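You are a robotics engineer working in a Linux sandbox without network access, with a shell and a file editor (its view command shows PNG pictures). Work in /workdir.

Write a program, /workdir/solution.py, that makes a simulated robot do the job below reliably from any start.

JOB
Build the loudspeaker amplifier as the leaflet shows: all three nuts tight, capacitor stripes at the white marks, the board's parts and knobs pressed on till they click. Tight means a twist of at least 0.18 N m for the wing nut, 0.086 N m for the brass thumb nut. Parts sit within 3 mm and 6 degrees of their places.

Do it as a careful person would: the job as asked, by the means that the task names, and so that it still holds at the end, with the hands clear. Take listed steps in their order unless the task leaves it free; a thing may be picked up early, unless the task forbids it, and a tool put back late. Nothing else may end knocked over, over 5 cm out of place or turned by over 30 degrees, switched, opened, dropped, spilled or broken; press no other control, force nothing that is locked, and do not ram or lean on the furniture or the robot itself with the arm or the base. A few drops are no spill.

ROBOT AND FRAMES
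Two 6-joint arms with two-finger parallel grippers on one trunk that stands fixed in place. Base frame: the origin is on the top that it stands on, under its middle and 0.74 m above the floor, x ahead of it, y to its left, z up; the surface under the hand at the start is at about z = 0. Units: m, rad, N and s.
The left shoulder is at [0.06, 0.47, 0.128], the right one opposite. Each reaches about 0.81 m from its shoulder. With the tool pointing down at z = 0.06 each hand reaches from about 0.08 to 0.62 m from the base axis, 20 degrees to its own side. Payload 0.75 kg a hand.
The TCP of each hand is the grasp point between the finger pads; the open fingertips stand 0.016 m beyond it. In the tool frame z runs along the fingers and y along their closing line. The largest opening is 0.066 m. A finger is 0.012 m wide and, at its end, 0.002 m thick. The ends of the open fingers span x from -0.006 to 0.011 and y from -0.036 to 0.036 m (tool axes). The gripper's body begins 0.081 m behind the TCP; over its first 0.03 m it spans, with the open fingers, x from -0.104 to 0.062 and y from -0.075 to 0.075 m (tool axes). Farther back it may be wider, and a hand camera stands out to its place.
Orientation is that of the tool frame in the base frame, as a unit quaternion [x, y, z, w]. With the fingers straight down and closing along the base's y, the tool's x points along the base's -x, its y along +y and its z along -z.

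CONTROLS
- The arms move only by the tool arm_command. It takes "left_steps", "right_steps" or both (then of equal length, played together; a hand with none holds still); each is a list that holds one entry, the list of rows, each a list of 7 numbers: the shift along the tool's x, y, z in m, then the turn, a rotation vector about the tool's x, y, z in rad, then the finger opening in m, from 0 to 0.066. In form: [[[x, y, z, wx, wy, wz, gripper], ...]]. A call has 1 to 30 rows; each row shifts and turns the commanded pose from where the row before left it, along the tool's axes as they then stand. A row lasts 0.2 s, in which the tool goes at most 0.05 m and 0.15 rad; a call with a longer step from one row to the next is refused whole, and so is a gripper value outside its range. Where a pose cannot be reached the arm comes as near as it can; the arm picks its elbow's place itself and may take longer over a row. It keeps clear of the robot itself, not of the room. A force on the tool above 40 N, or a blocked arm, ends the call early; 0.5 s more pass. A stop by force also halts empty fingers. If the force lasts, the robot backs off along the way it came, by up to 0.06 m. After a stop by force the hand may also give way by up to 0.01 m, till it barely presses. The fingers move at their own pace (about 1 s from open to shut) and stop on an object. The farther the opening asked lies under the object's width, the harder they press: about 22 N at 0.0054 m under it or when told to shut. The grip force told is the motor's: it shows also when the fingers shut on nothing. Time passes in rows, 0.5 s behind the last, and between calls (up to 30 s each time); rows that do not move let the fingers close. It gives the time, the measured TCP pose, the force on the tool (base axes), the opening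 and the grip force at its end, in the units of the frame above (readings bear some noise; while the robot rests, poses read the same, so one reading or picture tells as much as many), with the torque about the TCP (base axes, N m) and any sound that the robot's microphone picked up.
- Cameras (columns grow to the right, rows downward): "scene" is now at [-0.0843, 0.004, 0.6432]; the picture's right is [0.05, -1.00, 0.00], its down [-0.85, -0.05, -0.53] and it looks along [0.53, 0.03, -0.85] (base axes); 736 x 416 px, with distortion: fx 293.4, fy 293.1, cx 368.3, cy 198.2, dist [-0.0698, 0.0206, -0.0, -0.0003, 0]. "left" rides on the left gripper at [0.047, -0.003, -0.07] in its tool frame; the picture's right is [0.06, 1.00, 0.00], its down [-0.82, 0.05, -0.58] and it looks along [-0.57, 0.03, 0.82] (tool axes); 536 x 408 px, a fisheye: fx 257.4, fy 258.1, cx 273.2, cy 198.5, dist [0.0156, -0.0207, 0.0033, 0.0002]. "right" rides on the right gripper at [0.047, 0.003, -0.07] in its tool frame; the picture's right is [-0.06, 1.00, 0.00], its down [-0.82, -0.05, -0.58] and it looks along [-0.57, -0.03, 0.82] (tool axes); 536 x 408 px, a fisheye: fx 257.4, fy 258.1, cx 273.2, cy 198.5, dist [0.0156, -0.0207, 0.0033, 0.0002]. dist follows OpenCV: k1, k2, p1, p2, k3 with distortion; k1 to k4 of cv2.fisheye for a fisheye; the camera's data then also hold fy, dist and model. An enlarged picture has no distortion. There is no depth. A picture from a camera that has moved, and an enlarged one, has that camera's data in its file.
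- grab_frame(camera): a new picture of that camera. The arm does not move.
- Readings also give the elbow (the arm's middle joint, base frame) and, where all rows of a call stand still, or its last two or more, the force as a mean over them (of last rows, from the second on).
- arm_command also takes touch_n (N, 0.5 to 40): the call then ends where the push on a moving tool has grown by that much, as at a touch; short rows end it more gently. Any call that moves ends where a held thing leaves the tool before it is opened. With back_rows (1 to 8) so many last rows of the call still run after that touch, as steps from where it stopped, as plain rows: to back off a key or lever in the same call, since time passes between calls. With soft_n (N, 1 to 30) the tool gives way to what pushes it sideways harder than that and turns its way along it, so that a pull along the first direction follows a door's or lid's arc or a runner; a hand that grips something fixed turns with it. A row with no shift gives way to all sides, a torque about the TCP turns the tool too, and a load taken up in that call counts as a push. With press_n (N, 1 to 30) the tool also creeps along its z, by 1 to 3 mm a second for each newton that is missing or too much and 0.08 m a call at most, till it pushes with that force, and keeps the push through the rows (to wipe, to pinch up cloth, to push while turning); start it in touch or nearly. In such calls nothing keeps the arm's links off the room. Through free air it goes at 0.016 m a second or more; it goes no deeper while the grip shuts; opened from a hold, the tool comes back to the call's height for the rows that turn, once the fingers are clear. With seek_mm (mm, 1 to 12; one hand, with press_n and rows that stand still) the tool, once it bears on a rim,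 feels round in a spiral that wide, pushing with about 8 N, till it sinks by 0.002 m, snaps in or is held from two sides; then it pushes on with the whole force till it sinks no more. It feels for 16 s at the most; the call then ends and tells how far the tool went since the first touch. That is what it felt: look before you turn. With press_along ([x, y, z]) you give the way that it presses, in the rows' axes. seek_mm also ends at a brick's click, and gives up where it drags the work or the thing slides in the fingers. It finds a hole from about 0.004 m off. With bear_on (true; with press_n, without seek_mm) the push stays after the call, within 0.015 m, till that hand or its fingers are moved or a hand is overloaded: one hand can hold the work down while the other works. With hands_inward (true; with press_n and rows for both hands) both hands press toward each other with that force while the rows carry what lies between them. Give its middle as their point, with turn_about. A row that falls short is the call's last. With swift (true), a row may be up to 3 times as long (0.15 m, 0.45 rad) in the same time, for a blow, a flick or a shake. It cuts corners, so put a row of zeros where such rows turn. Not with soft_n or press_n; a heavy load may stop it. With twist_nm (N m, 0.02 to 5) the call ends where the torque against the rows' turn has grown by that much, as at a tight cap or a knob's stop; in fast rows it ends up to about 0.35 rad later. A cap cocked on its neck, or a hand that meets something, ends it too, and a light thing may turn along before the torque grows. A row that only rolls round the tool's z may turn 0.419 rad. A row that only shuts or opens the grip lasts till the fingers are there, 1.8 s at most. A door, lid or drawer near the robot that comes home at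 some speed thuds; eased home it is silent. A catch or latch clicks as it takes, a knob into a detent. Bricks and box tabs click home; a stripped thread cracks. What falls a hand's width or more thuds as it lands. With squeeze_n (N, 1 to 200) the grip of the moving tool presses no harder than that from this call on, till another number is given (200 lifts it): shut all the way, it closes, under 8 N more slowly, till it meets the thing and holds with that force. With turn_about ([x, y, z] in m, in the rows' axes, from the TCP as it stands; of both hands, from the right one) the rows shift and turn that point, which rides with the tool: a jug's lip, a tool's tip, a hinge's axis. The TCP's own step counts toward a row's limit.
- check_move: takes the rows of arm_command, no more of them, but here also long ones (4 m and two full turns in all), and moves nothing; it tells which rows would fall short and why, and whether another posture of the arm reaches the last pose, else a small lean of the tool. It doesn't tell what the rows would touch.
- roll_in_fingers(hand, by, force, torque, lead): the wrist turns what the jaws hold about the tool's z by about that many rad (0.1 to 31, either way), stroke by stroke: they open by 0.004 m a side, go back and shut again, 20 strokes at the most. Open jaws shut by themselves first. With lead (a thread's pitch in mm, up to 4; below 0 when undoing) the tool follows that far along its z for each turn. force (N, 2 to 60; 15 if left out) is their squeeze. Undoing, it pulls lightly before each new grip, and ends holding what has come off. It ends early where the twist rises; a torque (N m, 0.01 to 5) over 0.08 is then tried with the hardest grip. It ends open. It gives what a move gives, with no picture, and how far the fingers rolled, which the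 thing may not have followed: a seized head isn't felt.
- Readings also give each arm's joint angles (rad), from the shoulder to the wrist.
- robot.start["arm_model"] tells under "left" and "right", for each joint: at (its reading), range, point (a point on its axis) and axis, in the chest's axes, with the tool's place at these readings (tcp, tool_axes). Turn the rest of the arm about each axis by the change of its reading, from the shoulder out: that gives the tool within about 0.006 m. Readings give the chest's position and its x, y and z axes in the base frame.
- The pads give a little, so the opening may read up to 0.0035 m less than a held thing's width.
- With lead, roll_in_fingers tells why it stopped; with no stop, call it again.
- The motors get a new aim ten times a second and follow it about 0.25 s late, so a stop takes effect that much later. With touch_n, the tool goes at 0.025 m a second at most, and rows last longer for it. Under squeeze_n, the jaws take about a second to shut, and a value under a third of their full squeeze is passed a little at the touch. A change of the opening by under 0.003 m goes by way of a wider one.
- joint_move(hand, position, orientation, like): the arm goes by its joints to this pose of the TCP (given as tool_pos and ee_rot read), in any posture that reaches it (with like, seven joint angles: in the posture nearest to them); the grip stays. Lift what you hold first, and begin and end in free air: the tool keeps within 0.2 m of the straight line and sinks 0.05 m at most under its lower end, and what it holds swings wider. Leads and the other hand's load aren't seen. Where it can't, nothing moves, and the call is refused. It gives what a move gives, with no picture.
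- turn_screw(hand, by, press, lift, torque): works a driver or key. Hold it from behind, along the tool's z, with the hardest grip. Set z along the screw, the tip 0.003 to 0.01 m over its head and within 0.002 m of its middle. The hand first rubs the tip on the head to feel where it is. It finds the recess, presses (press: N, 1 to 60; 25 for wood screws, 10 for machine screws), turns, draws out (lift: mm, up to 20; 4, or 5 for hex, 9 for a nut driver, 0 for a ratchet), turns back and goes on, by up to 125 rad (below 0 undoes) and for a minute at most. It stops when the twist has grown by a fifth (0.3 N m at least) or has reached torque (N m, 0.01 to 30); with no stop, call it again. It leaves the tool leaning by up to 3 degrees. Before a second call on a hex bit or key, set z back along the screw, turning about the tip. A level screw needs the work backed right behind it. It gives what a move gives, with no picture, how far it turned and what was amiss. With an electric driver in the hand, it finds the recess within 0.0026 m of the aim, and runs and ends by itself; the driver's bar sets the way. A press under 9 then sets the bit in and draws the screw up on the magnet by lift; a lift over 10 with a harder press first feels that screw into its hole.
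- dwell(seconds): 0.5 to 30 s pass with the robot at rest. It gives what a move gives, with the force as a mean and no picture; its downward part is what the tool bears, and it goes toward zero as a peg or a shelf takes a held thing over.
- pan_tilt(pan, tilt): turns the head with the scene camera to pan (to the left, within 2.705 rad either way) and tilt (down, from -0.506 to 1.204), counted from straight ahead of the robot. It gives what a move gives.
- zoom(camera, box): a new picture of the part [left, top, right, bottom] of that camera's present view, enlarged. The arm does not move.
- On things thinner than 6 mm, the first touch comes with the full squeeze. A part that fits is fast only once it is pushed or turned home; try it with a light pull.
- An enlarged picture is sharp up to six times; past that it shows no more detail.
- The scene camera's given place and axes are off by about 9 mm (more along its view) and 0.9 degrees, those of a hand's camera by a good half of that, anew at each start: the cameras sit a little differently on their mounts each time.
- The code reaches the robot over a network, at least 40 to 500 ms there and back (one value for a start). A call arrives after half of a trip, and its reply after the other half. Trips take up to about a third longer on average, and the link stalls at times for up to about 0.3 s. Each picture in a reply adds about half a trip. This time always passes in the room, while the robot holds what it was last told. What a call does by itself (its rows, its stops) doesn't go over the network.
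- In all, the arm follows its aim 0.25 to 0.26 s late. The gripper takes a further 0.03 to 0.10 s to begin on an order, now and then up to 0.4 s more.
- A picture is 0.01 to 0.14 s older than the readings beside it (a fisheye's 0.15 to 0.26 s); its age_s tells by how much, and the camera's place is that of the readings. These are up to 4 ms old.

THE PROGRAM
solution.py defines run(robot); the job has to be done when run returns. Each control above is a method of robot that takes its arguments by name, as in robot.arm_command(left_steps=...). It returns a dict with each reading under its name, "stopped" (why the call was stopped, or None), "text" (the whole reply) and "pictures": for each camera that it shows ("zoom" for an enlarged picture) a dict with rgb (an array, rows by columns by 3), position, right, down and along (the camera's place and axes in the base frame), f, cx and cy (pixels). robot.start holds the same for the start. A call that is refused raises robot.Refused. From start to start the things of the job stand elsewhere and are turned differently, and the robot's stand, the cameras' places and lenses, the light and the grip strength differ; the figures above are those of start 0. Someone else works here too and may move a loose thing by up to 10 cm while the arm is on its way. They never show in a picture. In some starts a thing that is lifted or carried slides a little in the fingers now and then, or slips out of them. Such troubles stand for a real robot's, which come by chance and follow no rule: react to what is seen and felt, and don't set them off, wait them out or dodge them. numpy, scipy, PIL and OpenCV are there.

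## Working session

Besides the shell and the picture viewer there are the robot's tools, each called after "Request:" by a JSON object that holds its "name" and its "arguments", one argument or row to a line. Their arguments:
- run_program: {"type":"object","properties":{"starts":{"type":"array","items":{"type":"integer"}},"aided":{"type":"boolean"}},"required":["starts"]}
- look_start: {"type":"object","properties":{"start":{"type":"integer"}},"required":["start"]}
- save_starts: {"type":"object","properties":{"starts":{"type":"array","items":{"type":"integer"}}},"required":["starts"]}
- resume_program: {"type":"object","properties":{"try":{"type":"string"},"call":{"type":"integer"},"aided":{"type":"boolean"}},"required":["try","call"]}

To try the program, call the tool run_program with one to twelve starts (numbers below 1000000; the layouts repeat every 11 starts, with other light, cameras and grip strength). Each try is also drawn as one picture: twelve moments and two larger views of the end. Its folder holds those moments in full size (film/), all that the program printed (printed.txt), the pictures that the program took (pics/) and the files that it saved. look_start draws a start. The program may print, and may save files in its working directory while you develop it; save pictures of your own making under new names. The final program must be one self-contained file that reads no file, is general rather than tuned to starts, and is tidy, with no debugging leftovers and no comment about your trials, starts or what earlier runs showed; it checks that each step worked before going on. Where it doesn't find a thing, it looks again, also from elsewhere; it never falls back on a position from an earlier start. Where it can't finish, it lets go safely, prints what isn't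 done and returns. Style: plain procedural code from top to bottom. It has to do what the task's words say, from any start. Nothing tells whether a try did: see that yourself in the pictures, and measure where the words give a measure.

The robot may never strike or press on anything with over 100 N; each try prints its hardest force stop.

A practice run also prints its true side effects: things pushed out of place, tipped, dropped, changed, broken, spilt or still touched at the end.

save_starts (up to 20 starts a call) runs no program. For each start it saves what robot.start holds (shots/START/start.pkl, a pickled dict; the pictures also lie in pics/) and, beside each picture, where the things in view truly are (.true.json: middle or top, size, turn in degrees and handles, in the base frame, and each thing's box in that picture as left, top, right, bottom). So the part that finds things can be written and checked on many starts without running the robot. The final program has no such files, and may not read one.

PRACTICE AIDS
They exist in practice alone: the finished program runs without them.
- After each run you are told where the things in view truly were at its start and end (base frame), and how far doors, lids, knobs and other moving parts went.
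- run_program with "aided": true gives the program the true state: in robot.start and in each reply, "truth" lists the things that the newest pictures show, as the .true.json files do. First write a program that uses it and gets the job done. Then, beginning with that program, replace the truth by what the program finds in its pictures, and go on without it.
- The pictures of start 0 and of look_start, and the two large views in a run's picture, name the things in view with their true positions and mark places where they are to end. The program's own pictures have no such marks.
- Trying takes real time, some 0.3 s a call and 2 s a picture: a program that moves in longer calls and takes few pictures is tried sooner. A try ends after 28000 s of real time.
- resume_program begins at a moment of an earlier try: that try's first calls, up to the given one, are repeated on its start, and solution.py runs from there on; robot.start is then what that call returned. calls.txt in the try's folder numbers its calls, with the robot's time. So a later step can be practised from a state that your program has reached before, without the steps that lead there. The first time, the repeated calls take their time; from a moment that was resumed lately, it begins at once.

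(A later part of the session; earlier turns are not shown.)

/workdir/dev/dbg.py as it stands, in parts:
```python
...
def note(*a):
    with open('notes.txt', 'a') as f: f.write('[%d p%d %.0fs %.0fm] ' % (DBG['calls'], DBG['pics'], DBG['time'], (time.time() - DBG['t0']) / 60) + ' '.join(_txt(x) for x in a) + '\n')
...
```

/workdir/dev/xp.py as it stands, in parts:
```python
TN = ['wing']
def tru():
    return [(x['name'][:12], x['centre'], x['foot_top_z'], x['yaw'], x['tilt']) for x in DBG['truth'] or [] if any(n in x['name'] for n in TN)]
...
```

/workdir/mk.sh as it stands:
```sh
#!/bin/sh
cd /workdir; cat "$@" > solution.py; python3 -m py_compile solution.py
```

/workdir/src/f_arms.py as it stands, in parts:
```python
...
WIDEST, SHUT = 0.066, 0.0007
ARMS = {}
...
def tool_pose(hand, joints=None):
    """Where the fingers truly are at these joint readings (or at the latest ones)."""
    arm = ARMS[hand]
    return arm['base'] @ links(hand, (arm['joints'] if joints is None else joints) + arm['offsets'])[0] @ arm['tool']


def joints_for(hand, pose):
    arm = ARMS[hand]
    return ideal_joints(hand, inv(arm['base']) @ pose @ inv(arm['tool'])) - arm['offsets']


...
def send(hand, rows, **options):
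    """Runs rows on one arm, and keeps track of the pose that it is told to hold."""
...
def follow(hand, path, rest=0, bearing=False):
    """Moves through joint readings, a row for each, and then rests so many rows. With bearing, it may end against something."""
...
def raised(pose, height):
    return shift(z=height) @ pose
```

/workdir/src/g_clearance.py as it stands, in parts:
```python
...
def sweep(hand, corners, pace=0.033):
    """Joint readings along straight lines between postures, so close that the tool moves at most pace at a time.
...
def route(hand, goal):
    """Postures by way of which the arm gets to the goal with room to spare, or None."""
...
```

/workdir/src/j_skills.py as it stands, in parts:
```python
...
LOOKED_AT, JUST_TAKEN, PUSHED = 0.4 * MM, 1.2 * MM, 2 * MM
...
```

```bash
cd /workdir && cat > dev/drop.py <<'EOF'

# ---- practice drops (never part of the final file)
_dice = np.random.default_rng()
_sits, _bring, _recover = sits_as_planned, bring, recover
_CHANCE = {'pad': 0.08, 'transformer': 0.15, 'disc': 0.08, 'wing nut': 0.2, 'spacer': 0.04, 'board': 0.5, 'thumb nut': 0.2, 'capacitor': 0.25,
           'sink': 0.4, 'card': 0.4, 'fuse': 0.4, 'red knob': 0.25, 'black knob': 0.12}
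def _drop(hand, how):
    t = ARMS[hand]['held']; t['dropped'] = t.get('dropped', 0) + 1
    note('DROP', t['kind'], how, tool_pose(hand)[:3, 3] * 1000)
    v = [*_dice.normal(0, 0.002, 2), -0.003]
    send(hand, [[*map(float, v), 0.0, 0.0, 0.0, float(min(ARMS[hand]['width'] + 0.006, WIDEST))]] * 3)
    raise RuntimeError('dropped for practice')
def _due(t):
    if 'fate' not in t: t['fate'] = _dice.random() < _CHANCE[t['kind']]
    return t.get('dropped', 0) < 1 and t['fate']
def sits_as_planned(move):
    t = move['thing']
    if t['doubt'] == JUST_TAKEN and _due(t) and _dice.random() < 0.55: _drop(move['hand'], 'lift')
    return _sits(move)
def bring(move, height):
    t, hand = move['thing'], move['hand']
    if _due(t):
        way = route(hand, joints_for(hand, raised(move['goal'], height) @ inv(t['grip'])))
        if way:
            path = sweep(hand, way); follow(hand, path[:max(1, int(len(path) * _dice.uniform(0.05, 0.6)))]); _drop(hand, 'carry')
    return _bring(move, height)
def recover(kind):
    _recover(kind); TN[:] = [kind.split()[0] if 'knob' not in kind else 'knob']; note('TRUE', tru())
CAP_MIN = 125
EOF
./mk.sh src/*.py dev/dbg.py dev/xp.py dev/drop.py && echo built && cat dev/xp.py && rm -rf src_b3 && cp -r src src_b3 && df -h /workdir | tail -1 && free -m
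```

```text
built

TN = ['wing']
def tru():
    return [(x['name'][:12], x['centre'], x['foot_top_z'], x['yaw'], x['tilt']) for x in DBG['truth'] or [] if any(n in x['name'] for n in TN)]
def snap(hand, tag, points=None):
    p = hand_picture(hand, points); note_fit(tag, p, [])
    note('truth', tag, tru())
def say(r, hand, tag=''):
    t = [l for l in r['text'].split('\n') if not l.startswith(('left', 'right', 'chest', 'head', 'time'))]
    T = tool_pose(hand)
    note(' ', tag, 'xyz', T[:3, 3] * 1000, 'q6 %.3f w %.1f' % (ARMS[hand]['joints'][5], ARMS[hand]['width'] * 1000), 'F', r[hand + '_ft_force'], 'Tz %.3f' % (read_pose(r, hand)[:3, 2] @ r[hand + '_wrist_torque']), r['stopped'], t)
    return r
/dev/vda        252G  5.7G   76G   8% /
               total        used        free      shared  buff/cache   available
Mem:            3987         372        3622          13         233        3614
Swap:              0           0           0
```

```bash
cd /workdir && cat src/h_sight.py src/g_clearance.py
```

```text
# ---------------------------------------------------------------- taking pictures

def camera_pose(data):
    left, _, right = np.linalg.svd(np.array([data['right'], data['down'], data['along']]).T)
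    return frame(left @ right, data['position'])


def enlarged(camera, left, top, width, height):
    data = call('zoom', camera=camera, box=[float(value) for value in (left, top, left + width, top + height)])['pictures']['zoom']
    return dict(rgb=data['rgb'], f=data['f'], centre=np.array([data['cx'], data['cy']]) - 0.5, pose=camera_pose(data))


def scene_picture(points):
    """A sharp picture from the head of the part of the bench that holds these points, pieced from enlargements."""
    lens = WORLD['scene lens']
    seen = moved(inv(camera_pose(lens)), points)
    matrix = np.array([[lens['f'], 0, lens['cx']], [0, lens['fy'], lens['cy']], [0, 0, 1]])
    spots = cv2.projectPoints(seen, np.zeros(3), np.zeros(3), matrix, np.array(lens['dist'], float))[0][:, 0]
    whole = np.array(lens['rgb'].shape[1::-1])
    size = whole * max(1 / 6, lens['f'] / 1750)
    low, high = np.clip(spots.min(0), 0, whole - size), np.clip(spots.max(0) - size, 0, whole - size)
    starts = [np.linspace(a, max(a, b), int(np.ceil(max(b - a, 0) / (0.96 * side))) + 1) for a, b, side in zip(low, high, size)]
    tiles = [enlarged('scene', left, top, *size) for top in starts[1] for left in starts[0]]
    f = min(tile['f'] for tile in tiles)
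    centre = f * np.max([tile['centre'] / tile['f'] for tile in tiles], 0)
    width, height = (centre + f * np.max([(whole - tile['centre']) / tile['f'] for tile in tiles], 0)).astype(int)
    rgb = np.full((height, width, 3), (150, 120, 90), np.uint8)
    for tile in tiles:
        scale = f / tile['f']
        cv2.warpAffine(tile['rgb'], np.c_[scale * np.eye(2), centre - scale * tile['centre']], (int(width), int(height)),
                       rgb, cv2.INTER_LINEAR, cv2.BORDER_TRANSPARENT)
    return dict(rgb=rgb, f=f, centre=centre, pose=WORLD['scene fix'] @ tiles[0]['pose'], gain=WORLD['scene gain'])


def hand_picture(hand, points=None, margin=12):
    """A picture from a hand's camera, enlarged to these points (or a wide one)."""
    arm = ARMS[hand]
    lens = arm['lens']
    low, high = lens['cx'] - np.array([170, 170 + lens['cx'] - lens['cy']]), np.array([lens['cx'] + 170, lens['cy'] + 150])
    if points is not None:
        seen = moved(inv(tool_pose(hand) @ arm['mount']), points)
        spots = [lens['cx'], lens['cy']] + unit(seen[:, :2]) * lens['f'] * np.arctan2(norm(seen[:, :2], axis=1), seen[:, 2])[:, None]
        low, high = np.clip(spots.min(0) - margin, [60, 0], [400, 300]), np.clip(spots.max(0) + margin, [130, 70], [476, 380])
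    side = np.clip((high - low).max(), 90, 360)
    picture = enlarged(hand, *np.clip((low + high - side) / 2, [40, 0], [496 - side, 408 - side]), side, side)
    arm['joints'] = ideal_joints(hand, picture['pose'] @ inv(arm['told mount']))
    picture.update(pose=tool_pose(hand) @ arm['mount'], gain=arm['gain'])
    note_picture(hand, picture)  # DBG
    return picture


def corners_of(shape, pose, margin=0.0):
    return moved(pose, np.where(np.indices((2, 2, 2)).reshape(3, -1).T, shape['low'] - margin, shape['high'] + margin))


def fingers_of(hand):
    return shape_of(finger_solids(max(ARMS[hand]['width'], 0.0)), 0.5, -20), tool_pose(hand)


def held_by(hand):
    held = ARMS[hand]['held']
    return [(SHAPES[held['kind']], tool_pose(hand) @ held['grip'])] if held else []


def spread_about(point, pose, shifts, turns, axes=np.eye(3)):
    """A belief about a pose whose spreads hold at a point away from its origin."""
    lever = np.eye(6)
    lever[:3, 3:] = np.cross(np.eye(3), point - pose[:3, 3]).T
    return lever.T @ spread(shifts, turns, axes) @ lever


# ---------------------------------------------------------------- getting to know the arms

def wake(robot):
    WORLD.update(robot=robot, things=[], obstacles=[], misses=[], clicked=False, dice=np.random.default_rng(0))
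    for hand in SHOULDERS:
        lens = robot.start['pictures'][hand]
        mount = inv(read_pose(robot.start, hand)) @ camera_pose(lens)
        ARMS[hand] = {'lens': lens, 'told mount': mount, 'mount': mount, 'gain': np.full(3, 1 / 255, np.float32),
                      'base': np.eye(4), 'offsets': np.zeros(6), 'tool': np.eye(4), 'way': np.zeros(6),
                      'aim': np.eye(4), 'loaded': False, 'opening': WIDEST, 'held': None, 'views': []}
    take_readings(robot.start)


def find_mount(hand):
    """Finds how the hand's camera sits, from the fingers that it sees."""
    arm = ARMS[hand]
    belief, worst = spread(4, 0.35), 1.0
    for opening, spans in ((WIDEST, (40, 30, 20, 10, 5, 3, 2)), (0.03, (8, 5, 3, 2))):
        set_grip(hand, opening)
        shape, pose = fingers_of(hand)
        picture = hand_picture(hand, moved(pose, [(0, y, z) for y in (-0.04, 0.04) for z in (0.016, -0.015)]))
        picture['pose'] = arm['mount']
        found = fit(picture, shape, np.eye(4), belief, spans=spans)
        arm['mount'] = inv(found['pose']) @ arm['mount']
        belief, worst = belief + found['weight'] / 4, min(worst, found['score'])
    note('mount', hand, round(worst, 2), (twist_between(arm['told mount'], arm['mount']) * 1000).round(1))  # DBG
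    set_grip(hand, WIDEST)
    return worst > 0.45


def view_poses(hand, area, reach, count):
    """Varied poses, well clear of everything, from which the hand's camera sees the ground within reach (x, y) of a frame."""
    poses, dice = [], WORLD['dice']
    for _ in range(600):
        target = moved(area, [*dice.uniform(-1, 1, 2) * reach, 0])
        outward = np.arctan2(*(target - SHOULDERS[hand])[1::-1])
        pose = (about_z(outward) @ frame(rotation([dice.uniform(-0.6, 0.6), dice.uniform(-0.75, 0.25), 0]))
                @ about_z(dice.uniform(-2.7, 2.7)) @ about_y(np.pi))
        camera = pose @ ARMS[hand]['mount']
        poses.append(shift(*target - camera[:3, 3] - camera[:3, 2] * dice.uniform(0.16, 0.27)) @ pose)
    poses = np.array(poses)
    joints = joints_for(hand, poses)
    sight = (poses @ ARMS[hand]['mount'])[:, 2, 2]
    good = within_limits(hand, joints) & (abs(joints[:, 3]) < 1.2) & (joints[:, 2] > 0.7) & (sight < -0.55)
    if not good.any():
        return []
    good[good] = gaps(hand, joints[good], hand_balls(WIDEST), room())[1].min(1) > 0.03
    chosen = list(np.nonzero(good)[0][:1])
    while len(chosen) < min(count, good.sum()):
        apart = norm((joints[:, None] - joints[chosen]) * [2, 2, 1.5, 1.2, 1.2, 0.4], axis=2).min(1)
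        chosen.append(np.argmax(apart * good))
    return poses[sorted(chosen, key=lambda index: joints[index, 5])]


def bench_view(hand, unsure):
    """Finds the tool's true pose from the chassis, the trays and the mat in a wide picture, and keeps it."""
    arm, chassis = ARMS[hand], WORLD['chassis']
    picture, loose = hand_picture(hand), things_in_place()
    shape, _ = fingers_of(hand)
    spot, paint, _ = faces(picture, SHAPES['chassis'], chassis, [fingers_of(hand)])
    columns, rows = spot[paint == PAINT['grey']].astype(int).T
    if len(rows) < 15:
        return
    picture['gain'] = white_balance(picture['rgb'][rows, columns])
    starts = [picture['pose']]
    if unsure:
        poses = search(picture, SHAPES['chassis'], [chassis @ about_z(a) for a in np.linspace(-0.09, 0.09, 7)], 0.04,
                       [fingers_of(hand)] + loose, 50)
        starts += [chassis @ inv(pose) @ picture['pose'] for pose in poses[:2]]
    best = dict(score=0.5)
    for camera in starts:
        for spans in ((16, 12, 9, 7, 5), (4, 3, 2)):
            found = fit(dict(picture, pose=camera), WORLD['bench'], np.eye(4), spread_about(chassis[:3, 3], np.eye(4), 15, 3),
                        loose + [(shape, camera @ inv(arm['mount']))], spans)
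            camera = inv(found['pose']) @ camera
        if found['score'] > best['score'] and found['count'] > 60:
            best = dict(found, pose=camera @ inv(arm['mount']), joints=arm['joints'], gain=picture['gain'])
    if 'joints' in best:
        floor = inv(spread_about(best['pose'][:3, 3], np.eye(4), 0.5, 0.08))
        arm['views'].append(dict(best, root=np.linalg.cholesky(inv(4 * inv(best['weight'] + np.eye(6)) + floor)).T))
        arm['gain'] = np.median([view['gain'] for view in arm['views']], 0)
    note('view', hand, round(best['score'], 2), 'joints' in best and (twist_between(tool_pose(hand), best['pose']) * 1000).round(1))  # DBG


def fit_arm(hand):
    """Sets the arm's errors (its joints' offsets, how it stands, how its fingers sit) to agree with the views."""
    arm = ARMS[hand]
    spreads = np.array([15, 10, 15, 30, 22, 40, 12, 12, 2, 3, 3, 0.1, 0.8, 0.6, 1.5, 3, 3, 2]) / 1000
    stand_point = shift(*SHOULDERS[hand])

    def misses(errors):
        scaled = errors * spreads
        arm.update(offsets=scaled[:6], base=nudged(stand_point, scaled[6:12]) @ inv(stand_point), tool=nudged(np.eye(4), scaled[12:]))
        each = [view['root'] @ twist_between(np.eye(4), view['pose'] @ inv(tool_pose(hand, view['joints']))) for view in arm['views']]
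        return np.concatenate([miss / (1 + (miss @ miss) / 30) ** 0.35 for miss in each] + [errors])

    arm['errors'] = least_squares(misses, arm.get('errors', np.zeros(18)), diff_step=None, max_nfev=15).x
    misses(arm['errors'])


def calibrate(hand):
    """Learns where the hand truly is for its readings, from views of the bench."""
    arm = ARMS[hand]
    for count in (9, 5, 5):
        for pose in view_poses(hand, WORLD['chassis'], (0.11, 0.05), count):
            if within_limits(hand, joints_for(hand, pose)) and route(hand, joints_for(hand, pose)):
                travel(hand, pose, rest=2)
                bench_view(hand, len(arm['views']) < 4)
            if arm['views']:
                fit_arm(hand)
        if len(arm['views']) >= 7:
            note('arm', hand, (arm['offsets'] * 1000).round(), arm['gain'] * 255)  # DBG
            return
    raise RuntimeError(f'the {hand} hand\'s camera does not find the chassis')


# ---------------------------------------------------------------- looking over the bench

def bench_picture():
    return scene_picture([(x, y, 0) for x in (-0.05, 0.3, 0.66) for y in (-0.42, 0.58)])


def survey():
    """Takes the arms out of the way and finds the fixtures and the parts from the head."""
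    for hand, arm in ARMS.items():
        follow(hand, sweep(hand, [arm['joints'], joints_for(hand, rest_pose(hand))]), 2)
    for pan, tilt in ((0.0, 1.0), (0.15, 0.9), (-0.1, 1.1)):
        call('pan_tilt', pan=pan, tilt=tilt)
        WORLD.update({'scene lens': call('grab_frame', camera='scene')['pictures']['scene'],
                      'scene fix': np.eye(4), 'scene gain': np.full(3, 1 / 255, np.float32)})
        picture = bench_picture()
        told = picture['pose']
        if find_fixtures(picture):
            WORLD.update({'scene fix': picture['pose'] @ inv(told), 'scene gain': picture['gain']})
            WORLD['things'] = [dict(kind=kind, pose=None, last=None, seat=None, done=False, fumbles=0, tries=0)
                               for kind in PARTS for _ in range(PARTS[kind][0])]
            find_things(picture)
            return
    raise RuntimeError('the chassis and the trays are not to be seen')


def loose_things(kind):
    held = [arm['held'] for arm in ARMS.values()]
    return [thing for thing in WORLD['things']
            if thing['kind'] == kind and thing['seat'] is None and not any(thing is one for one in held)]


def is_there(picture, thing):
    shape, pose = SHAPES[thing['kind']], thing['pose']
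    others = near(things_in_place(thing) + fixtures()[1:], pose[:3, 3], 0.06)
    return fit(picture, shape, pose, spread((2, 2, 0.7), (2, 2, 5)), others, (7, 5, 3, 2))['score'] > GOOD_SCORE


def find_things(picture):
    """Looks in a scene picture for each loose thing that is missing or isn't where it was."""
    hands = [(shape_of([box('side', -25, 0, 180, 150, -260, -70), box('side', 0, 0, 60, 130, -70, 16)], None), tool_pose(hand))
             for hand in ARMS]
    doubted = [thing for kind in PARTS for thing in loose_things(kind) if thing['pose'] is None or not is_there(picture, thing)]
    former = [(thing['kind'], thing['pose']) for thing in doubted if thing['pose'] is not None]
    for thing in doubted:
        thing.update(pose=None, last=thing['last'] if thing['pose'] is None else thing['pose'])
    for kind in PARTS:
        wanted = [thing for thing in doubted if thing['kind'] == kind]
        common = PARTS[kind][1] in ('black', 'grey', 'white') and any(thing['last'] is not None for thing in wanted)
        poses = [found['pose'] for found in find_kind(picture, kind, hands) if found['score'] > 0.45 * common] if wanted else []
        poses += [pose for one, pose in former if one == kind and all(norm((pose - new)[:3, 3]) > 0.015 for new in poses)]
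        for thing, pose in zip(wanted, poses):
            thing['pose'] = pose
        if wanted: note('found', kind, len(wanted), [pose[:3, 3].round(3) for pose in poses[:len(wanted)]])  # DBG


def look_over():
    """Takes the arms out of the way, and finds anew from the head what has moved."""
    for hand in ARMS:
        park(hand)
    picture = bench_picture()
    note_scene(picture)  # DBG
    for kind in FIXTURES[1:]:
        pose, others = WORLD[kind], things_in_place() + fixtures()[:1]
        found = fit(picture, SHAPES[kind], pose, spread((5, 5, 0.3), (0.1, 0.1, 2)), others, (16, 12, 8, 5, 3, 2))
        if found['edges'] < 0.3:
            wider = best_fit(picture, kind, [pose @ about_z(angle) for angle in np.radians(np.arange(-36, 37, 3))], 0.11,
                             spread((15, 15, 0.3), (0.1, 0.1, 3)), fixtures()[:1])
            wider = fit(picture, SHAPES[kind], wider['pose'], spread((5, 5, 0.3), (0.1, 0.1, 2)), others, (5, 3, 2))
            found = wider if wider['edges'] > found['edges'] + 0.1 else found
        note('fixture', kind, found['edges'], twist_between(pose, found['pose']) * 1000)  # DBG
        follow_fixture(kind, pose, found['pose'])
    find_things(picture)


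def hunt(thing):
    """Looks for a missing thing with the hands' cameras: from all sides where it was last, then over the whole bench."""
    last = (WORLD['mat'] if thing['last'] is None else thing['last'])[:3, 3] * [1, 1, 0]
    spots = [np.array([x, y, 0]) for x in (0.08, 0.23, 0.38, 0.52) for y in np.arange(-0.32, 0.5, 0.16)]
    best, enough = unseen(None), SURE_SCORE
    for spot, count in [(last, 5)] + [(spot, 1) for spot in sorted(spots, key=lambda spot: norm(spot - last))]:
        hand = min(ARMS, key=lambda hand: abs(norm(spot - SHOULDERS[hand]) - 0.4))
        ARMS[hand]['opening'] = WIDEST
        for pose in view_poses(hand, shift(*spot), (0.02, 0.02), count):
            if route(hand, joints_for(hand, pose)):
                travel(hand, pose, rest=2)
                picture = hand_picture(hand)
                best = max([best, *find_kind(picture, thing['kind'], [fingers_of(hand)], spot, 0.16)], key=lambda found: found['score'])
                note_fit('hunt', picture, [(SHAPES[thing['kind']], best['pose'])] if best['score'] else [])  # DBG
                if best['score'] > enough:
                    thing['pose'] = best['pose']
                    return
                enough = max(enough - 0.03, GOOD_SCORE)
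    raise RuntimeError(f'the {thing["kind"]} is not to be found')


# ---------------------------------------------------------------- keeping clear

def body_balls():
    """Balls (x, y, z, radius in the tool frame) round the gripper's body, with a margin."""
    balls = [(x, y, -93, 20) for x in (-17, 17) for y in np.linspace(-63, 63, 7)]
    balls += [(x, y, z, 19) for x, z in ((-103, -115), (-85, -122), (-68, -132), (-45, -125)) for y in (-12, 12)]
    return np.array(balls + [(51, 0, -89, 17), (-12, 0, -125, 36), (0, 0, -165, 34), (0, 0, -200, 36)]) * MM


def finger_balls():
    """Balls that fill one finger, with y counted from its tip's inner face."""
    balls = []
    for z in (15.3, 12.5, 9, 4.5, -1.5, -9, -18, -30):
        inner, outer = 0.1 * (16 - z), 1.4 + 0.45 * (16 - z)
        low, high, radius = -1.9 - 0.365 * (16 - z), 8.05 + 0.195 * (16 - z), (outer - inner) / 2
        count = int((high - low - 2 * radius) / (radius + 2)) + 2
        balls += [(x, inner + radius, z, radius) for x in np.linspace(low + radius, high - radius, count)]
    return np.array(balls + [(x, 20, z, 14) for x in (-16, 0, 16) for z in (-50, -68)]) * MM


BODY_BALLS, FINGER_BALLS = body_balls(), finger_balls()
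FAR = 0.033


def hand_balls(opening, held=None):
    fingers = FINGER_BALLS + [0, opening / 2, 0, 0]
    balls = [BODY_BALLS, fingers, fingers * [1, -1, 1, 1]]
    if held:
        shape = SHAPES[held['kind']]
        points = moved(held['grip'], shape['point'][::len(shape['point']) // 50])
        balls.append(np.c_[points, np.zeros(len(points))])
    return np.vstack(balls)


def bulk(thing):
    """Solids, in the base frame, that enclose a loose thing."""
    kind, pose = thing['kind'], thing['pose']
    solids = [solid for solid in SOLIDS[kind] if solid[1][:, 2].max() > 0.005 or solid[1][:, 2].min() < 0]
    if kind != 'board':
        low, high = SHAPES[kind]['low'] / MM, SHAPES[kind]['high'] / MM
        upright_round = (PARTS[kind][2] == 0 or kind == 'capacitor') and abs(pose[2, 2]) > 0.99
        solids = [box('side', 0, 0, *(high - low)[:2], low[2], high[2], high[1] * upright_round)]
    return [(paint, moved(pose, corners), radius) for paint, corners, radius in solids]


def room(but=None, margin=2.5 * MM):
    """All that a hand could hit, grown by a margin; fingertips may graze the surfaces that things rest on."""
    solids = [box('side', 300, 0, 2000, 2000, -100, 0)] + WORLD['obstacles']
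    solids += [(paint, moved(WORLD[kind], corners), radius) for kind in FIXTURES[1:] for paint, corners, radius in SOLIDS[kind]]
    solids += [solid for thing in WORLD['things'] if thing is not but and thing['pose'] is not None for solid in bulk(thing)]
    shape = shape_of(solids, None)
    offset = shape['offset'] + margin
    offset[:, 1] -= margin + 1.3 * MM
    return dict(shape, offset=offset, radius=np.where(shape['radius'] > 0, shape['radius'] + margin, 10.0))


def gaps(hand, joints, balls, space):
    """For each posture and each ball of the hand and the arm: its centre and its distance from the nearest solid, up to FAR."""
    arm = ARMS[hand]
    pose, corner, elbow, wrist = links(hand, joints + arm['offsets'])
    pose = arm['base'] @ pose @ arm['tool']
    limbs = [SHOULDERS[hand] + (corner - SHOULDERS[hand]) * share for share in (0.6, 0.8, 1)]
    limbs += [elbow + (wrist - elbow) * share for share in np.linspace(0, 0.85, 6)]
    centres = np.concatenate([balls[:, :3] @ np.swapaxes(pose[:, :3, :3], 1, 2) + pose[:, None, :3, 3],
                              moved(arm['base'], np.stack(limbs, 1))], 1).astype(np.float32)
    radii = np.r_[balls[:, 3], np.full(len(limbs), 0.042)]
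    reach = np.tile(radii.astype(np.float32), len(joints)) + FAR
    order = np.argsort(centres[..., 2].ravel() - reach)
    (x, y, z), reach = centres.reshape(-1, 3)[order].T.copy(), reach[order]
    bottom, distance = z - reach, reach.copy()
    for normal, offset, middle, radius, corners in zip(*(space[key] for key in ('normal', 'offset', 'middle', 'radius', 'corners'))):
        low, high = corners.min(0), corners.max(0)
        end = np.searchsorted(bottom, np.float32(high[2]))
        use = np.nonzero((abs(x[:end] - np.float32(low[0] + high[0]) / 2) < reach[:end] + np.float32(high[0] - low[0]) / 2)
                         & (abs(y[:end] - np.float32(low[1] + high[1]) / 2) < reach[:end] + np.float32(high[1] - low[1]) / 2))[0]
        away = (normal @ [x[use], y[use], z[use]] - offset[:, None]).max(0)
        distance[use] = np.minimum(distance[use], np.maximum(away, np.hypot(x[use] - middle[0], y[use] - middle[1]) - radius))
    distance[order] = distance.copy()
    return centres, distance.reshape(len(joints), -1) - radii


def sweep(hand, corners, pace=0.033):
    """Joint readings along straight lines between postures, so close that the tool moves at most pace at a time.

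    A nearly straight arm goes slower, as its joints' friction then reads as a great force.
    """
    path = []
    for start, end in zip(corners, corners[1:]):
        shares = np.linspace(0, 1, 9)
        poses = links(hand, start + np.outer(shares, end - start))[0]
        travel = norm(np.diff(poses[:, :3, 3], axis=0), axis=1).max()
        turn = norm(np.diff(poses[:, :3, :3], axis=0), axis=(1, 2)).max() / np.sqrt(2)
        slowness = np.interp(np.linspace(start[2], end[2], 8), (0.65, 1.1), (3.5, 1))
        rows = np.r_[0, np.cumsum(slowness)] * (max(travel, turn * 0.27) / pace + 1e-9)
        path += list(start + np.outer(np.interp(np.linspace(0, rows[-1], int(rows[-1]) + 2)[1:], rows, shares), end - start))


def is_low(hand):
    """Whether the hand, or what it holds, is close to something."""
    arm = ARMS[hand]
    return gaps(hand, arm['joints'][None], hand_balls(max(arm['width'], 0), arm['held']), room(arm['held'], 0.0))[1].min() < 0.018


def route(hand, goal):
    """Postures by way of which the arm gets to the goal with room to spare, or None."""
    arm = ARMS[hand]
    start, space = arm['joints'], room(arm['held'], 0.0)
    balls = hand_balls(max(arm['opening'], arm['width']), arm['held'])
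    lifts = [np.array([0, shoulder, elbow, 0, 0, 0]) for shoulder, elbow in
             ((0, 0), (-0.05, 0), (0, -0.15), (-0.12, 0), (0.1, -0.4), (-0.22, 0), (0.25, -0.7), (-0.35, 0), (-0.4, 0.3))]
    ways = [[start, goal]] + [[start, start + lifts[a], goal + lifts[b], goal]
                              for a, b in sorted(np.ndindex(len(lifts), len(lifts)), key=sum)[1:]]
    rest = joints_for(hand, rest_pose(hand))
    ways += [[start, start + lifts[a], rest, goal + lifts[b], goal] for a in (3, 4) for b in (3, 4)]
    best, best_slack = None, -0.012
    for way in ways:
        if any(arm['offsets'][2] + corner[2] < 0.3 for corner in way[1:-1]) or arm['offsets'][2] + goal[2] < 0.21:
            continue
        centres, gap = gaps(hand, np.vstack([start, sweep(hand, way, 0.016)]), balls, space)
        needed = np.minimum(*(gap[end] - 0.002 + 0.3 * norm(centres - centres[end], axis=2) for end in (0, -1)))
        slack = (gap - np.minimum(needed, 0.02)).min()
        if slack > best_slack:
            best, best_slack = way, slack
        if slack >= 0:
            break
    note('route', hand, best and len(best), round(best_slack * 1000, 1))  # DBG
    return best


def rest_pose(hand):
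    side = np.sign(SHOULDERS[hand][1])
    return shift(0.28, 0.43 * side, 0.31) @ about_y(np.pi)


def travel(hand, pose, rest=1):
    """Takes the tool through free air to a pose; the other arm makes way first."""
    for other in ARMS:
        if other != hand:
            park(other)
    drive(hand, pose, rest)


def park(hand):
    if norm(tool_pose(hand)[:3, 3] - rest_pose(hand)[:3, 3]) > 0.03:
        drive(hand, rest_pose(hand), 0)


def drive(hand, pose, rest):
    way = route(hand, joints_for(hand, pose))
    if way is None:
        raise RuntimeError('there is no clear way for the arm')
    follow(hand, sweep(hand, way), rest)
```

```bash
cd /workdir && sed -n '/^def screw_down/,$p' src_b2/j_skills.py; cat src/e_survey.py | head -200
```

```text
def screw_down(hand, thing, seat, height):
    """Comes down on a nut that is on its thread, runs it down stroke by stroke and tightens it."""
    arm, kind = ARMS[hand], thing['kind']
    pitch, length = NUTS[kind][:2]
    opening = max(GRIPS[kind][1]) * MM + 1.2 * PLAY
    lean, trim = WORLD['chassis'] @ thing['over'], np.zeros(3)
    lean = shift(*-moved(lean, PAD_POINT * UP)) @ lean
    start = stroke_start(hand, shift(*moved(seat, (0, 0, 0.007))) @ lean, length, thing)
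    wings = arm['joints'][5] + heading(inv(tool_pose(hand)) @ thing['pose'])
    for count in range(20):
        begin = start + ((wings - start + 0.3) % np.pi - 0.3) * (kind == 'wing nut')
        place = moved(seat, (0, 0, max(height + 0.006, 0.0075)))
        set_grip(hand, opening)
        roll(hand, begin - arm['joints'][5], int(abs(begin - arm['joints'][5]) / 0.4) + 1)
        for _ in range(4):
            pose = shift(*place + trim * UP) @ lean
            joints = rolled_to(hand, pose, PAD_POINT, place + trim, begin)
            if count == 0:
                lower_onto(hand, tool_pose(hand, joints), PAD_POINT, (0.022, 0.012, 0.005), 1.1 * MM)
                break
            steer(hand, np.linspace(arm['joints'], joints, 3)[[-1, -1]])
            miss = place - moved(tool_pose(hand), PAD_POINT)
            trim = np.clip(trim + 0.6 * miss, [-0.004, -0.004, -0.01], [0.004, 0.004, 0.01])
            note('regrip', miss * 1000, trim * 1000)  # DBG
            if norm(miss[:2]) < 2 * MM and abs(miss[2]) < 2.5 * MM:
                break
        set_grip(hand, 0.0)
        if arm['width'] < (min(GRIPS[kind][1]) - 3) * MM:
            raise RuntimeError(f'the fingers slip off the {kind}')
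        reply = stroke(hand, pose, PAD_POINT, place + trim, begin, start + length)
        note('turn', begin, arm['joints'][5], 'w', arm['width'] * 1000, 'twist', twist(hand, reply), 'h', height * 1000, (place - moved(tool_pose(hand), PAD_POINT)) * 1000, reply['stopped'])  # DBG
        wings = arm['joints'][5]
        height -= (wings - begin) * pitch * MM / (2 * np.pi)
        if (reply['stopped'] or twist(hand, reply) > 0.1) and tighten(hand, kind):
            thing['fast'] += 1
            break
    withdraw(hand, opening)

# ---------------------------------------------------------------- what is where

# WORLD holds what is known of the room: the pose of each fixture and the list of loose things.
WORLD = dict(things=[], obstacles=[])
GOOD_SCORE, SURE_SCORE = 0.33, 0.6
# How far from where it was last a thing is looked for on top of others, or leaning on them.
ASTRAY = 0.12


def fixtures():
    return [(SHAPES[kind], WORLD[kind]) for kind in FIXTURES if kind in WORLD]


def things_in_place(but=None):
    return [(SHAPES[thing['kind']], thing['pose']) for thing in WORLD['things']
            if thing is not but and thing['pose'] is not None]


def near(things, point, radius):
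    return [(shape, pose) for shape, pose in things if norm(moved(pose, shape['centre']) - point) < radius + shape['size']]


def pose_of(carrier):
    return WORLD[carrier] if carrier in FIXTURES else next(thing['pose'] for thing in WORLD['things'] if thing['kind'] == carrier)


def follow_fixture(kind, old, new):
    """Slides a tray, or the chassis with all that is on it, as a frame on it has gone from one pose to another."""
    change = shift(*new[:2, 3]) @ about_z(twist_between(old, new)[5]) @ shift(*-old[:2, 3])
    WORLD[kind] = change @ WORLD[kind]
    for thing in WORLD['things']:
        if kind == 'chassis' and thing['seat'] is not None and thing['pose'] is not None:
            thing['pose'] = change @ thing['pose']


def level_at(point):
    """The height of the surface that a small thing would rest on here."""
    level = 0.0
    decks = [(WORLD[kind], size, height) for kind, size, height in
             (('small tray', (113, 82), 14), ('large tray', (135, 90), 8), ('chassis', (135, 70), PLATE))]
    decks += [(WORLD['large tray'] @ shift(0.098, y), (13, 13), 20) for y in (-0.048, 0.048)]
    decks += [(thing['pose'], (75, 55), 0) for thing in WORLD['things'] if thing['kind'] == 'board' and thing['done']]
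    for pose, size, height in decks:
        if (abs(moved(inv(pose), point)[:2]) < np.array(size) * MM).all():
            level = max(level, pose[2, 3] + height * MM)
    return level


def tray_seats(kind):
    return [WORLD['small tray'] @ shift(x * MM, y * MM, 14 * MM) @ about_z(np.pi / 2) for x, y in TRAY_HOLES.get(kind, ())]


def turns(kind, count):
    ways = PARTS[kind][2]
    return [about_z(angle) for angle in np.arange(count // ways if ways else 1) * 2 * np.pi / count]


def rest_poses(kind, level):
    """The ways a thing can rest on a surface, each with its middle above the origin."""
    shape = SHAPES[kind]
    ways = []
    if kind not in ('card', 'fuse', 'sink'):
        ways += [(turn, -shape['low'][2]) for turn in turns(kind, 36 if kind == 'board' else 24)]
    if kind in ('thumb nut', 'red knob', 'black knob'):
        ways.append((about_x(np.pi), shape['high'][2]))
    if kind not in ('board', 'pad', 'disc', 'transformer'):
        ways += [(about_z(angle) @ about_x(np.pi / 2), shape['high'][1])
                 for angle in np.arange(12 if kind == 'spacer' else 24) * np.pi / 12]
    return [frame(turn, (*-moved(turn, shape['centre'])[:2], level + height)) for turn, height in ways]


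def best_fit(picture, kind, poses, reach, belief, others, tries=3, guesses=()):
    """Searches for a thing in these poses and fits the likeliest ones, and the guesses as they are."""
    shape = SHAPES[kind]
    best = unseen(poses[0])
    for pose in [*search(picture, shape, poses, reach, others, 45 if shape['size'] > 0.06 else 22)[:tries], *guesses]:
        middle = moved(pose, shape['centre'])
        rough = facing(picture, middle, 1.5 * shape['size'], shape['size'] / (110 if shape['size'] > 0.06 else 40))
        found = fit(rough, shape, pose, belief, others, (7, 5, 3), step=3)
        found = fit(picture, shape, found['pose'], belief, others, (5, 3, 2), pose)
        if found['score'] > best['score']:
            best = found
    if kind in ('capacitor', 'sink') and best['score'] > 0.1:
        ends = [np.eye(4)] + [shift(z=0.03) @ about_y(np.pi)] * int(best['pose'][2, 2] < 0.5)
        rolls = turns(kind, 36 if kind == 'capacitor' else 2)
        poses = [likeliest(picture, shape, [best['pose'] @ end @ roll for roll in rolls], others) for end in ends]
        best = max((fit(picture, shape, pose, belief, others, (3, 2)) for pose in poses), key=lambda found: found['score'])
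    return best


def examine(picture, kind, spot, others):
    """Tries a thing of this kind at a spot of a scene picture, on each surface that it could stand on."""
    shape = SHAPES[kind]
    belief = spread((10, 10, 8), (7, 7, 15)) if kind == 'board' else spread((10, 10, 0.7), (3, 3, 15))
    rise = shape['centre'][2] - shape['low'][2]
    around = [on_level(picture, spot, height + rise) + (dx, dy, 0) for height in (0, 0.02)
              for dx, dy in ((0, 0), (0.008, 0), (-0.008, 0), (0, 0.008), (0, -0.008))]
    best = unseen(np.eye(4))
    for level in [0.014] if kind == 'board' else sorted({level_at(point) for point in around}):
        point = on_level(picture, spot, level + rise)
        poses = [shift(*point[:2]) @ pose for pose in rest_poses(kind, level)]
        poses += [seat @ turn for seat in tray_seats(kind) if norm(seat[:2, 3] - point[:2]) < 0.02 and level > 0.01
                  for turn in turns(kind, 24 if kind == 'capacitor' else 2)]
        found = best_fit(picture, kind, poses, 0.006 + 0.3 * shape['size'], belief, near(others, point, 0.06),
                         6 if kind == 'wing nut' else 3)
        if kind != 'board' and abs(level_at(moved(found['pose'], shape['centre'])) - level) > MM:
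            found['score'] *= 0.8
        found['score'] *= min(1.0, found['share'] / 0.6) ** 2
        if found['score'] > best['score']:
            best = found
    return best


def ground_under(points, others):
    """The height of the topmost surface at each of these places."""
    eye = points.mean(0) + 50 * UP
    return np.maximum(eye[2] - cast_all(others, eye, unit(points - eye))[0], 0)


def leaning_turns(kind):
    """Turns of a thing that are spread round each of the ways in which it can rest."""
    rings = ((0, 1), (0.3, 6), (0.6, 12), (0.95, 16)) if is_round(kind) else ((0, 1), (0.35, 6))
    chosen = []
    for turn in (frame(rotation(polar(tilt, 360 * index / count, 0))) @ frame(rest)
                 for tilt, count in rings for index in range(count) for rest in rest_poses(kind, 0.0)):
        if not is_round(kind) or all(turn[:3, 2] @ other[:3, 2] < 0.972 for other in chosen):
            chosen.append(turn)
    return chosen


def examine_leaning(picture, kind, spot, others):
    """Tries a thing of this kind at a spot of a picture, lying on or leaning against what is there."""
    shape, eye, ray = SHAPES[kind], picture['pose'][:3, 3], unit(rays_through(picture, [spot]))
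    behind = max((eye + ray[0] * min(cast_all(others, eye, ray)[0][0], 9))[2], 0)
    point = on_level(picture, spot, min(behind, 0.05) + 0.3 * shape['size'])
    others = near(others, point, 0.03 + shape['size'])
    solid = [(one, pose) for one, pose in others if any(one is known for known in SHAPES.values())]
    ground = ground_under(point + np.mgrid[-1:1:15j, -1:1:15j, 0:1].reshape(3, -1).T * (shape['size'] + 0.004), solid)
    if abs(ground - level_at(point)).max() < 2 * MM:
        return unseen(np.eye(4))
    poses = []
    for turn in leaning_turns(kind):
        rim, height = moved(turn, shape['point'][::len(shape['point']) // 60] - shape['centre']), point[2]
        for share in (1, 0.5):
            points = rim + on_level(picture, spot, height)
            height += share * np.percentile(ground_under(points, solid) - points[:, 2], 90)
        poses.append(shift(*on_level(picture, spot, height + MM)) @ turn @ shift(*-shape['centre']))
    sunk = [(one, raised(pose, -3 * MM)) for one, pose in others]
    found = best_fit(picture, kind, poses, 0.006 + 0.4 * shape['size'], spread((10, 10, 6), (12, 12, 15)), sunk, 8)
    return dict(found, score=0.88 * found['score'] * min(1.0, found['share'] / 0.5) ** 2)


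def shrunk(picture, factor):
    return dict(picture, rgb=cv2.resize(picture['rgb'], None, fx=1 / factor, fy=1 / factor, interpolation=cv2.INTER_AREA),
                f=picture['f'] / factor, centre=(picture['centre'] + 0.5) / factor - 0.5)


def in_work_area(points):
    x, y = points[..., 0], points[..., 1]
    inside = (x > -0.07) & (x < 0.68) & (y > WORLD['kit edge'] - 0.02) & (y < WORLD['wall'] - 0.01)
    for foot, right, left in WORLD['leaflets']:
        inside &= (x < foot) | (y < right - 0.6 * (x - foot)) | (y > left + 0.6 * (x - foot))
    for cx, cy, radius in ((0, 0, 0.055), (0.05, 0.47, 0.105), (0.05, -0.47, 0.105)):
        inside &= np.hypot(x - cx, y - cy) > radius
    return inside


def sight_near(picture, spots, points, reach):
    """Which of the lines of sight through these pixels pass within reach of any of the points."""
    towards = np.reshape(points, (-1, 1, 3)) - picture['pose'][:3, 3]
    return (norm(np.cross(towards, unit(rays_through(picture, np.reshape(spots, (-1, 2))))), axis=2) < reach).any(0)


def paint_spots(picture, kind, known, lasts):
    """Middles of the patches of a thing's paint that no known thing accounts for; near its last places, also on top of those."""
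    small, paint = shrunk(picture, 2), PARTS[kind][1]
    hsv = to_hsv(small, small['rgb'])
    mask = likeness(hsv, PAINT[paint]) > 0.75
    spots = np.c_[columns, rows]
    keep = in_work_area(on_level(small, spots, 0.008))
    eye = small['pose'][:3, 3]
    _, under, which = cast_all([(grown(shape), pose) for shape, pose in [(SHAPES['chassis'], WORLD['chassis'])] + known], eye,
                               unit(rays_through(small, spots[keep])))
    on_plate = (which == 0) & (under == PAINT['grey'])
    on_top = (which > 0) & (likeness(hsv[rows[keep], columns[keep]], under) < 0.2) & sight_near(small, spots[keep], lasts, ASTRAY)
    if paint in ('grey', 'white'):
        plate = np.zeros(mask.shape + (1,), np.float32)
        plate[rows[keep], columns[keep], 0] = on_plate
        usual = cv2.blur(small['rgb'] * plate, (45, 45)) / (cv2.blur(plate, (45, 45))[..., None] + 1e-6)
        on_plate &= abs(small['rgb'] / (usual + 1) - 1).max(2)[rows[keep], columns[keep]] > 0.13
    keep[keep] = (which < 0) | on_plate | on_top
    mask[rows[~keep], columns[~keep]] = False
    mask = cv2.morphologyEx(mask.astype(np.uint8), cv2.MORPH_OPEN, np.ones((2, 2)))
    count, _, stats, middles = cv2.connectedComponentsWithStats(cv2.morphologyEx(mask, cv2.MORPH_CLOSE, np.ones((7, 7))))
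    spots = []
    for index in range(1, count):
        size = SHAPES[kind]['size'] * small['f'] / norm(on_level(small, middles[index], 0) - eye)
        if (0.02 if kind == 'wing nut' else 0.2) < stats[index, cv2.CC_STAT_AREA] / size ** 2 < 6:
```

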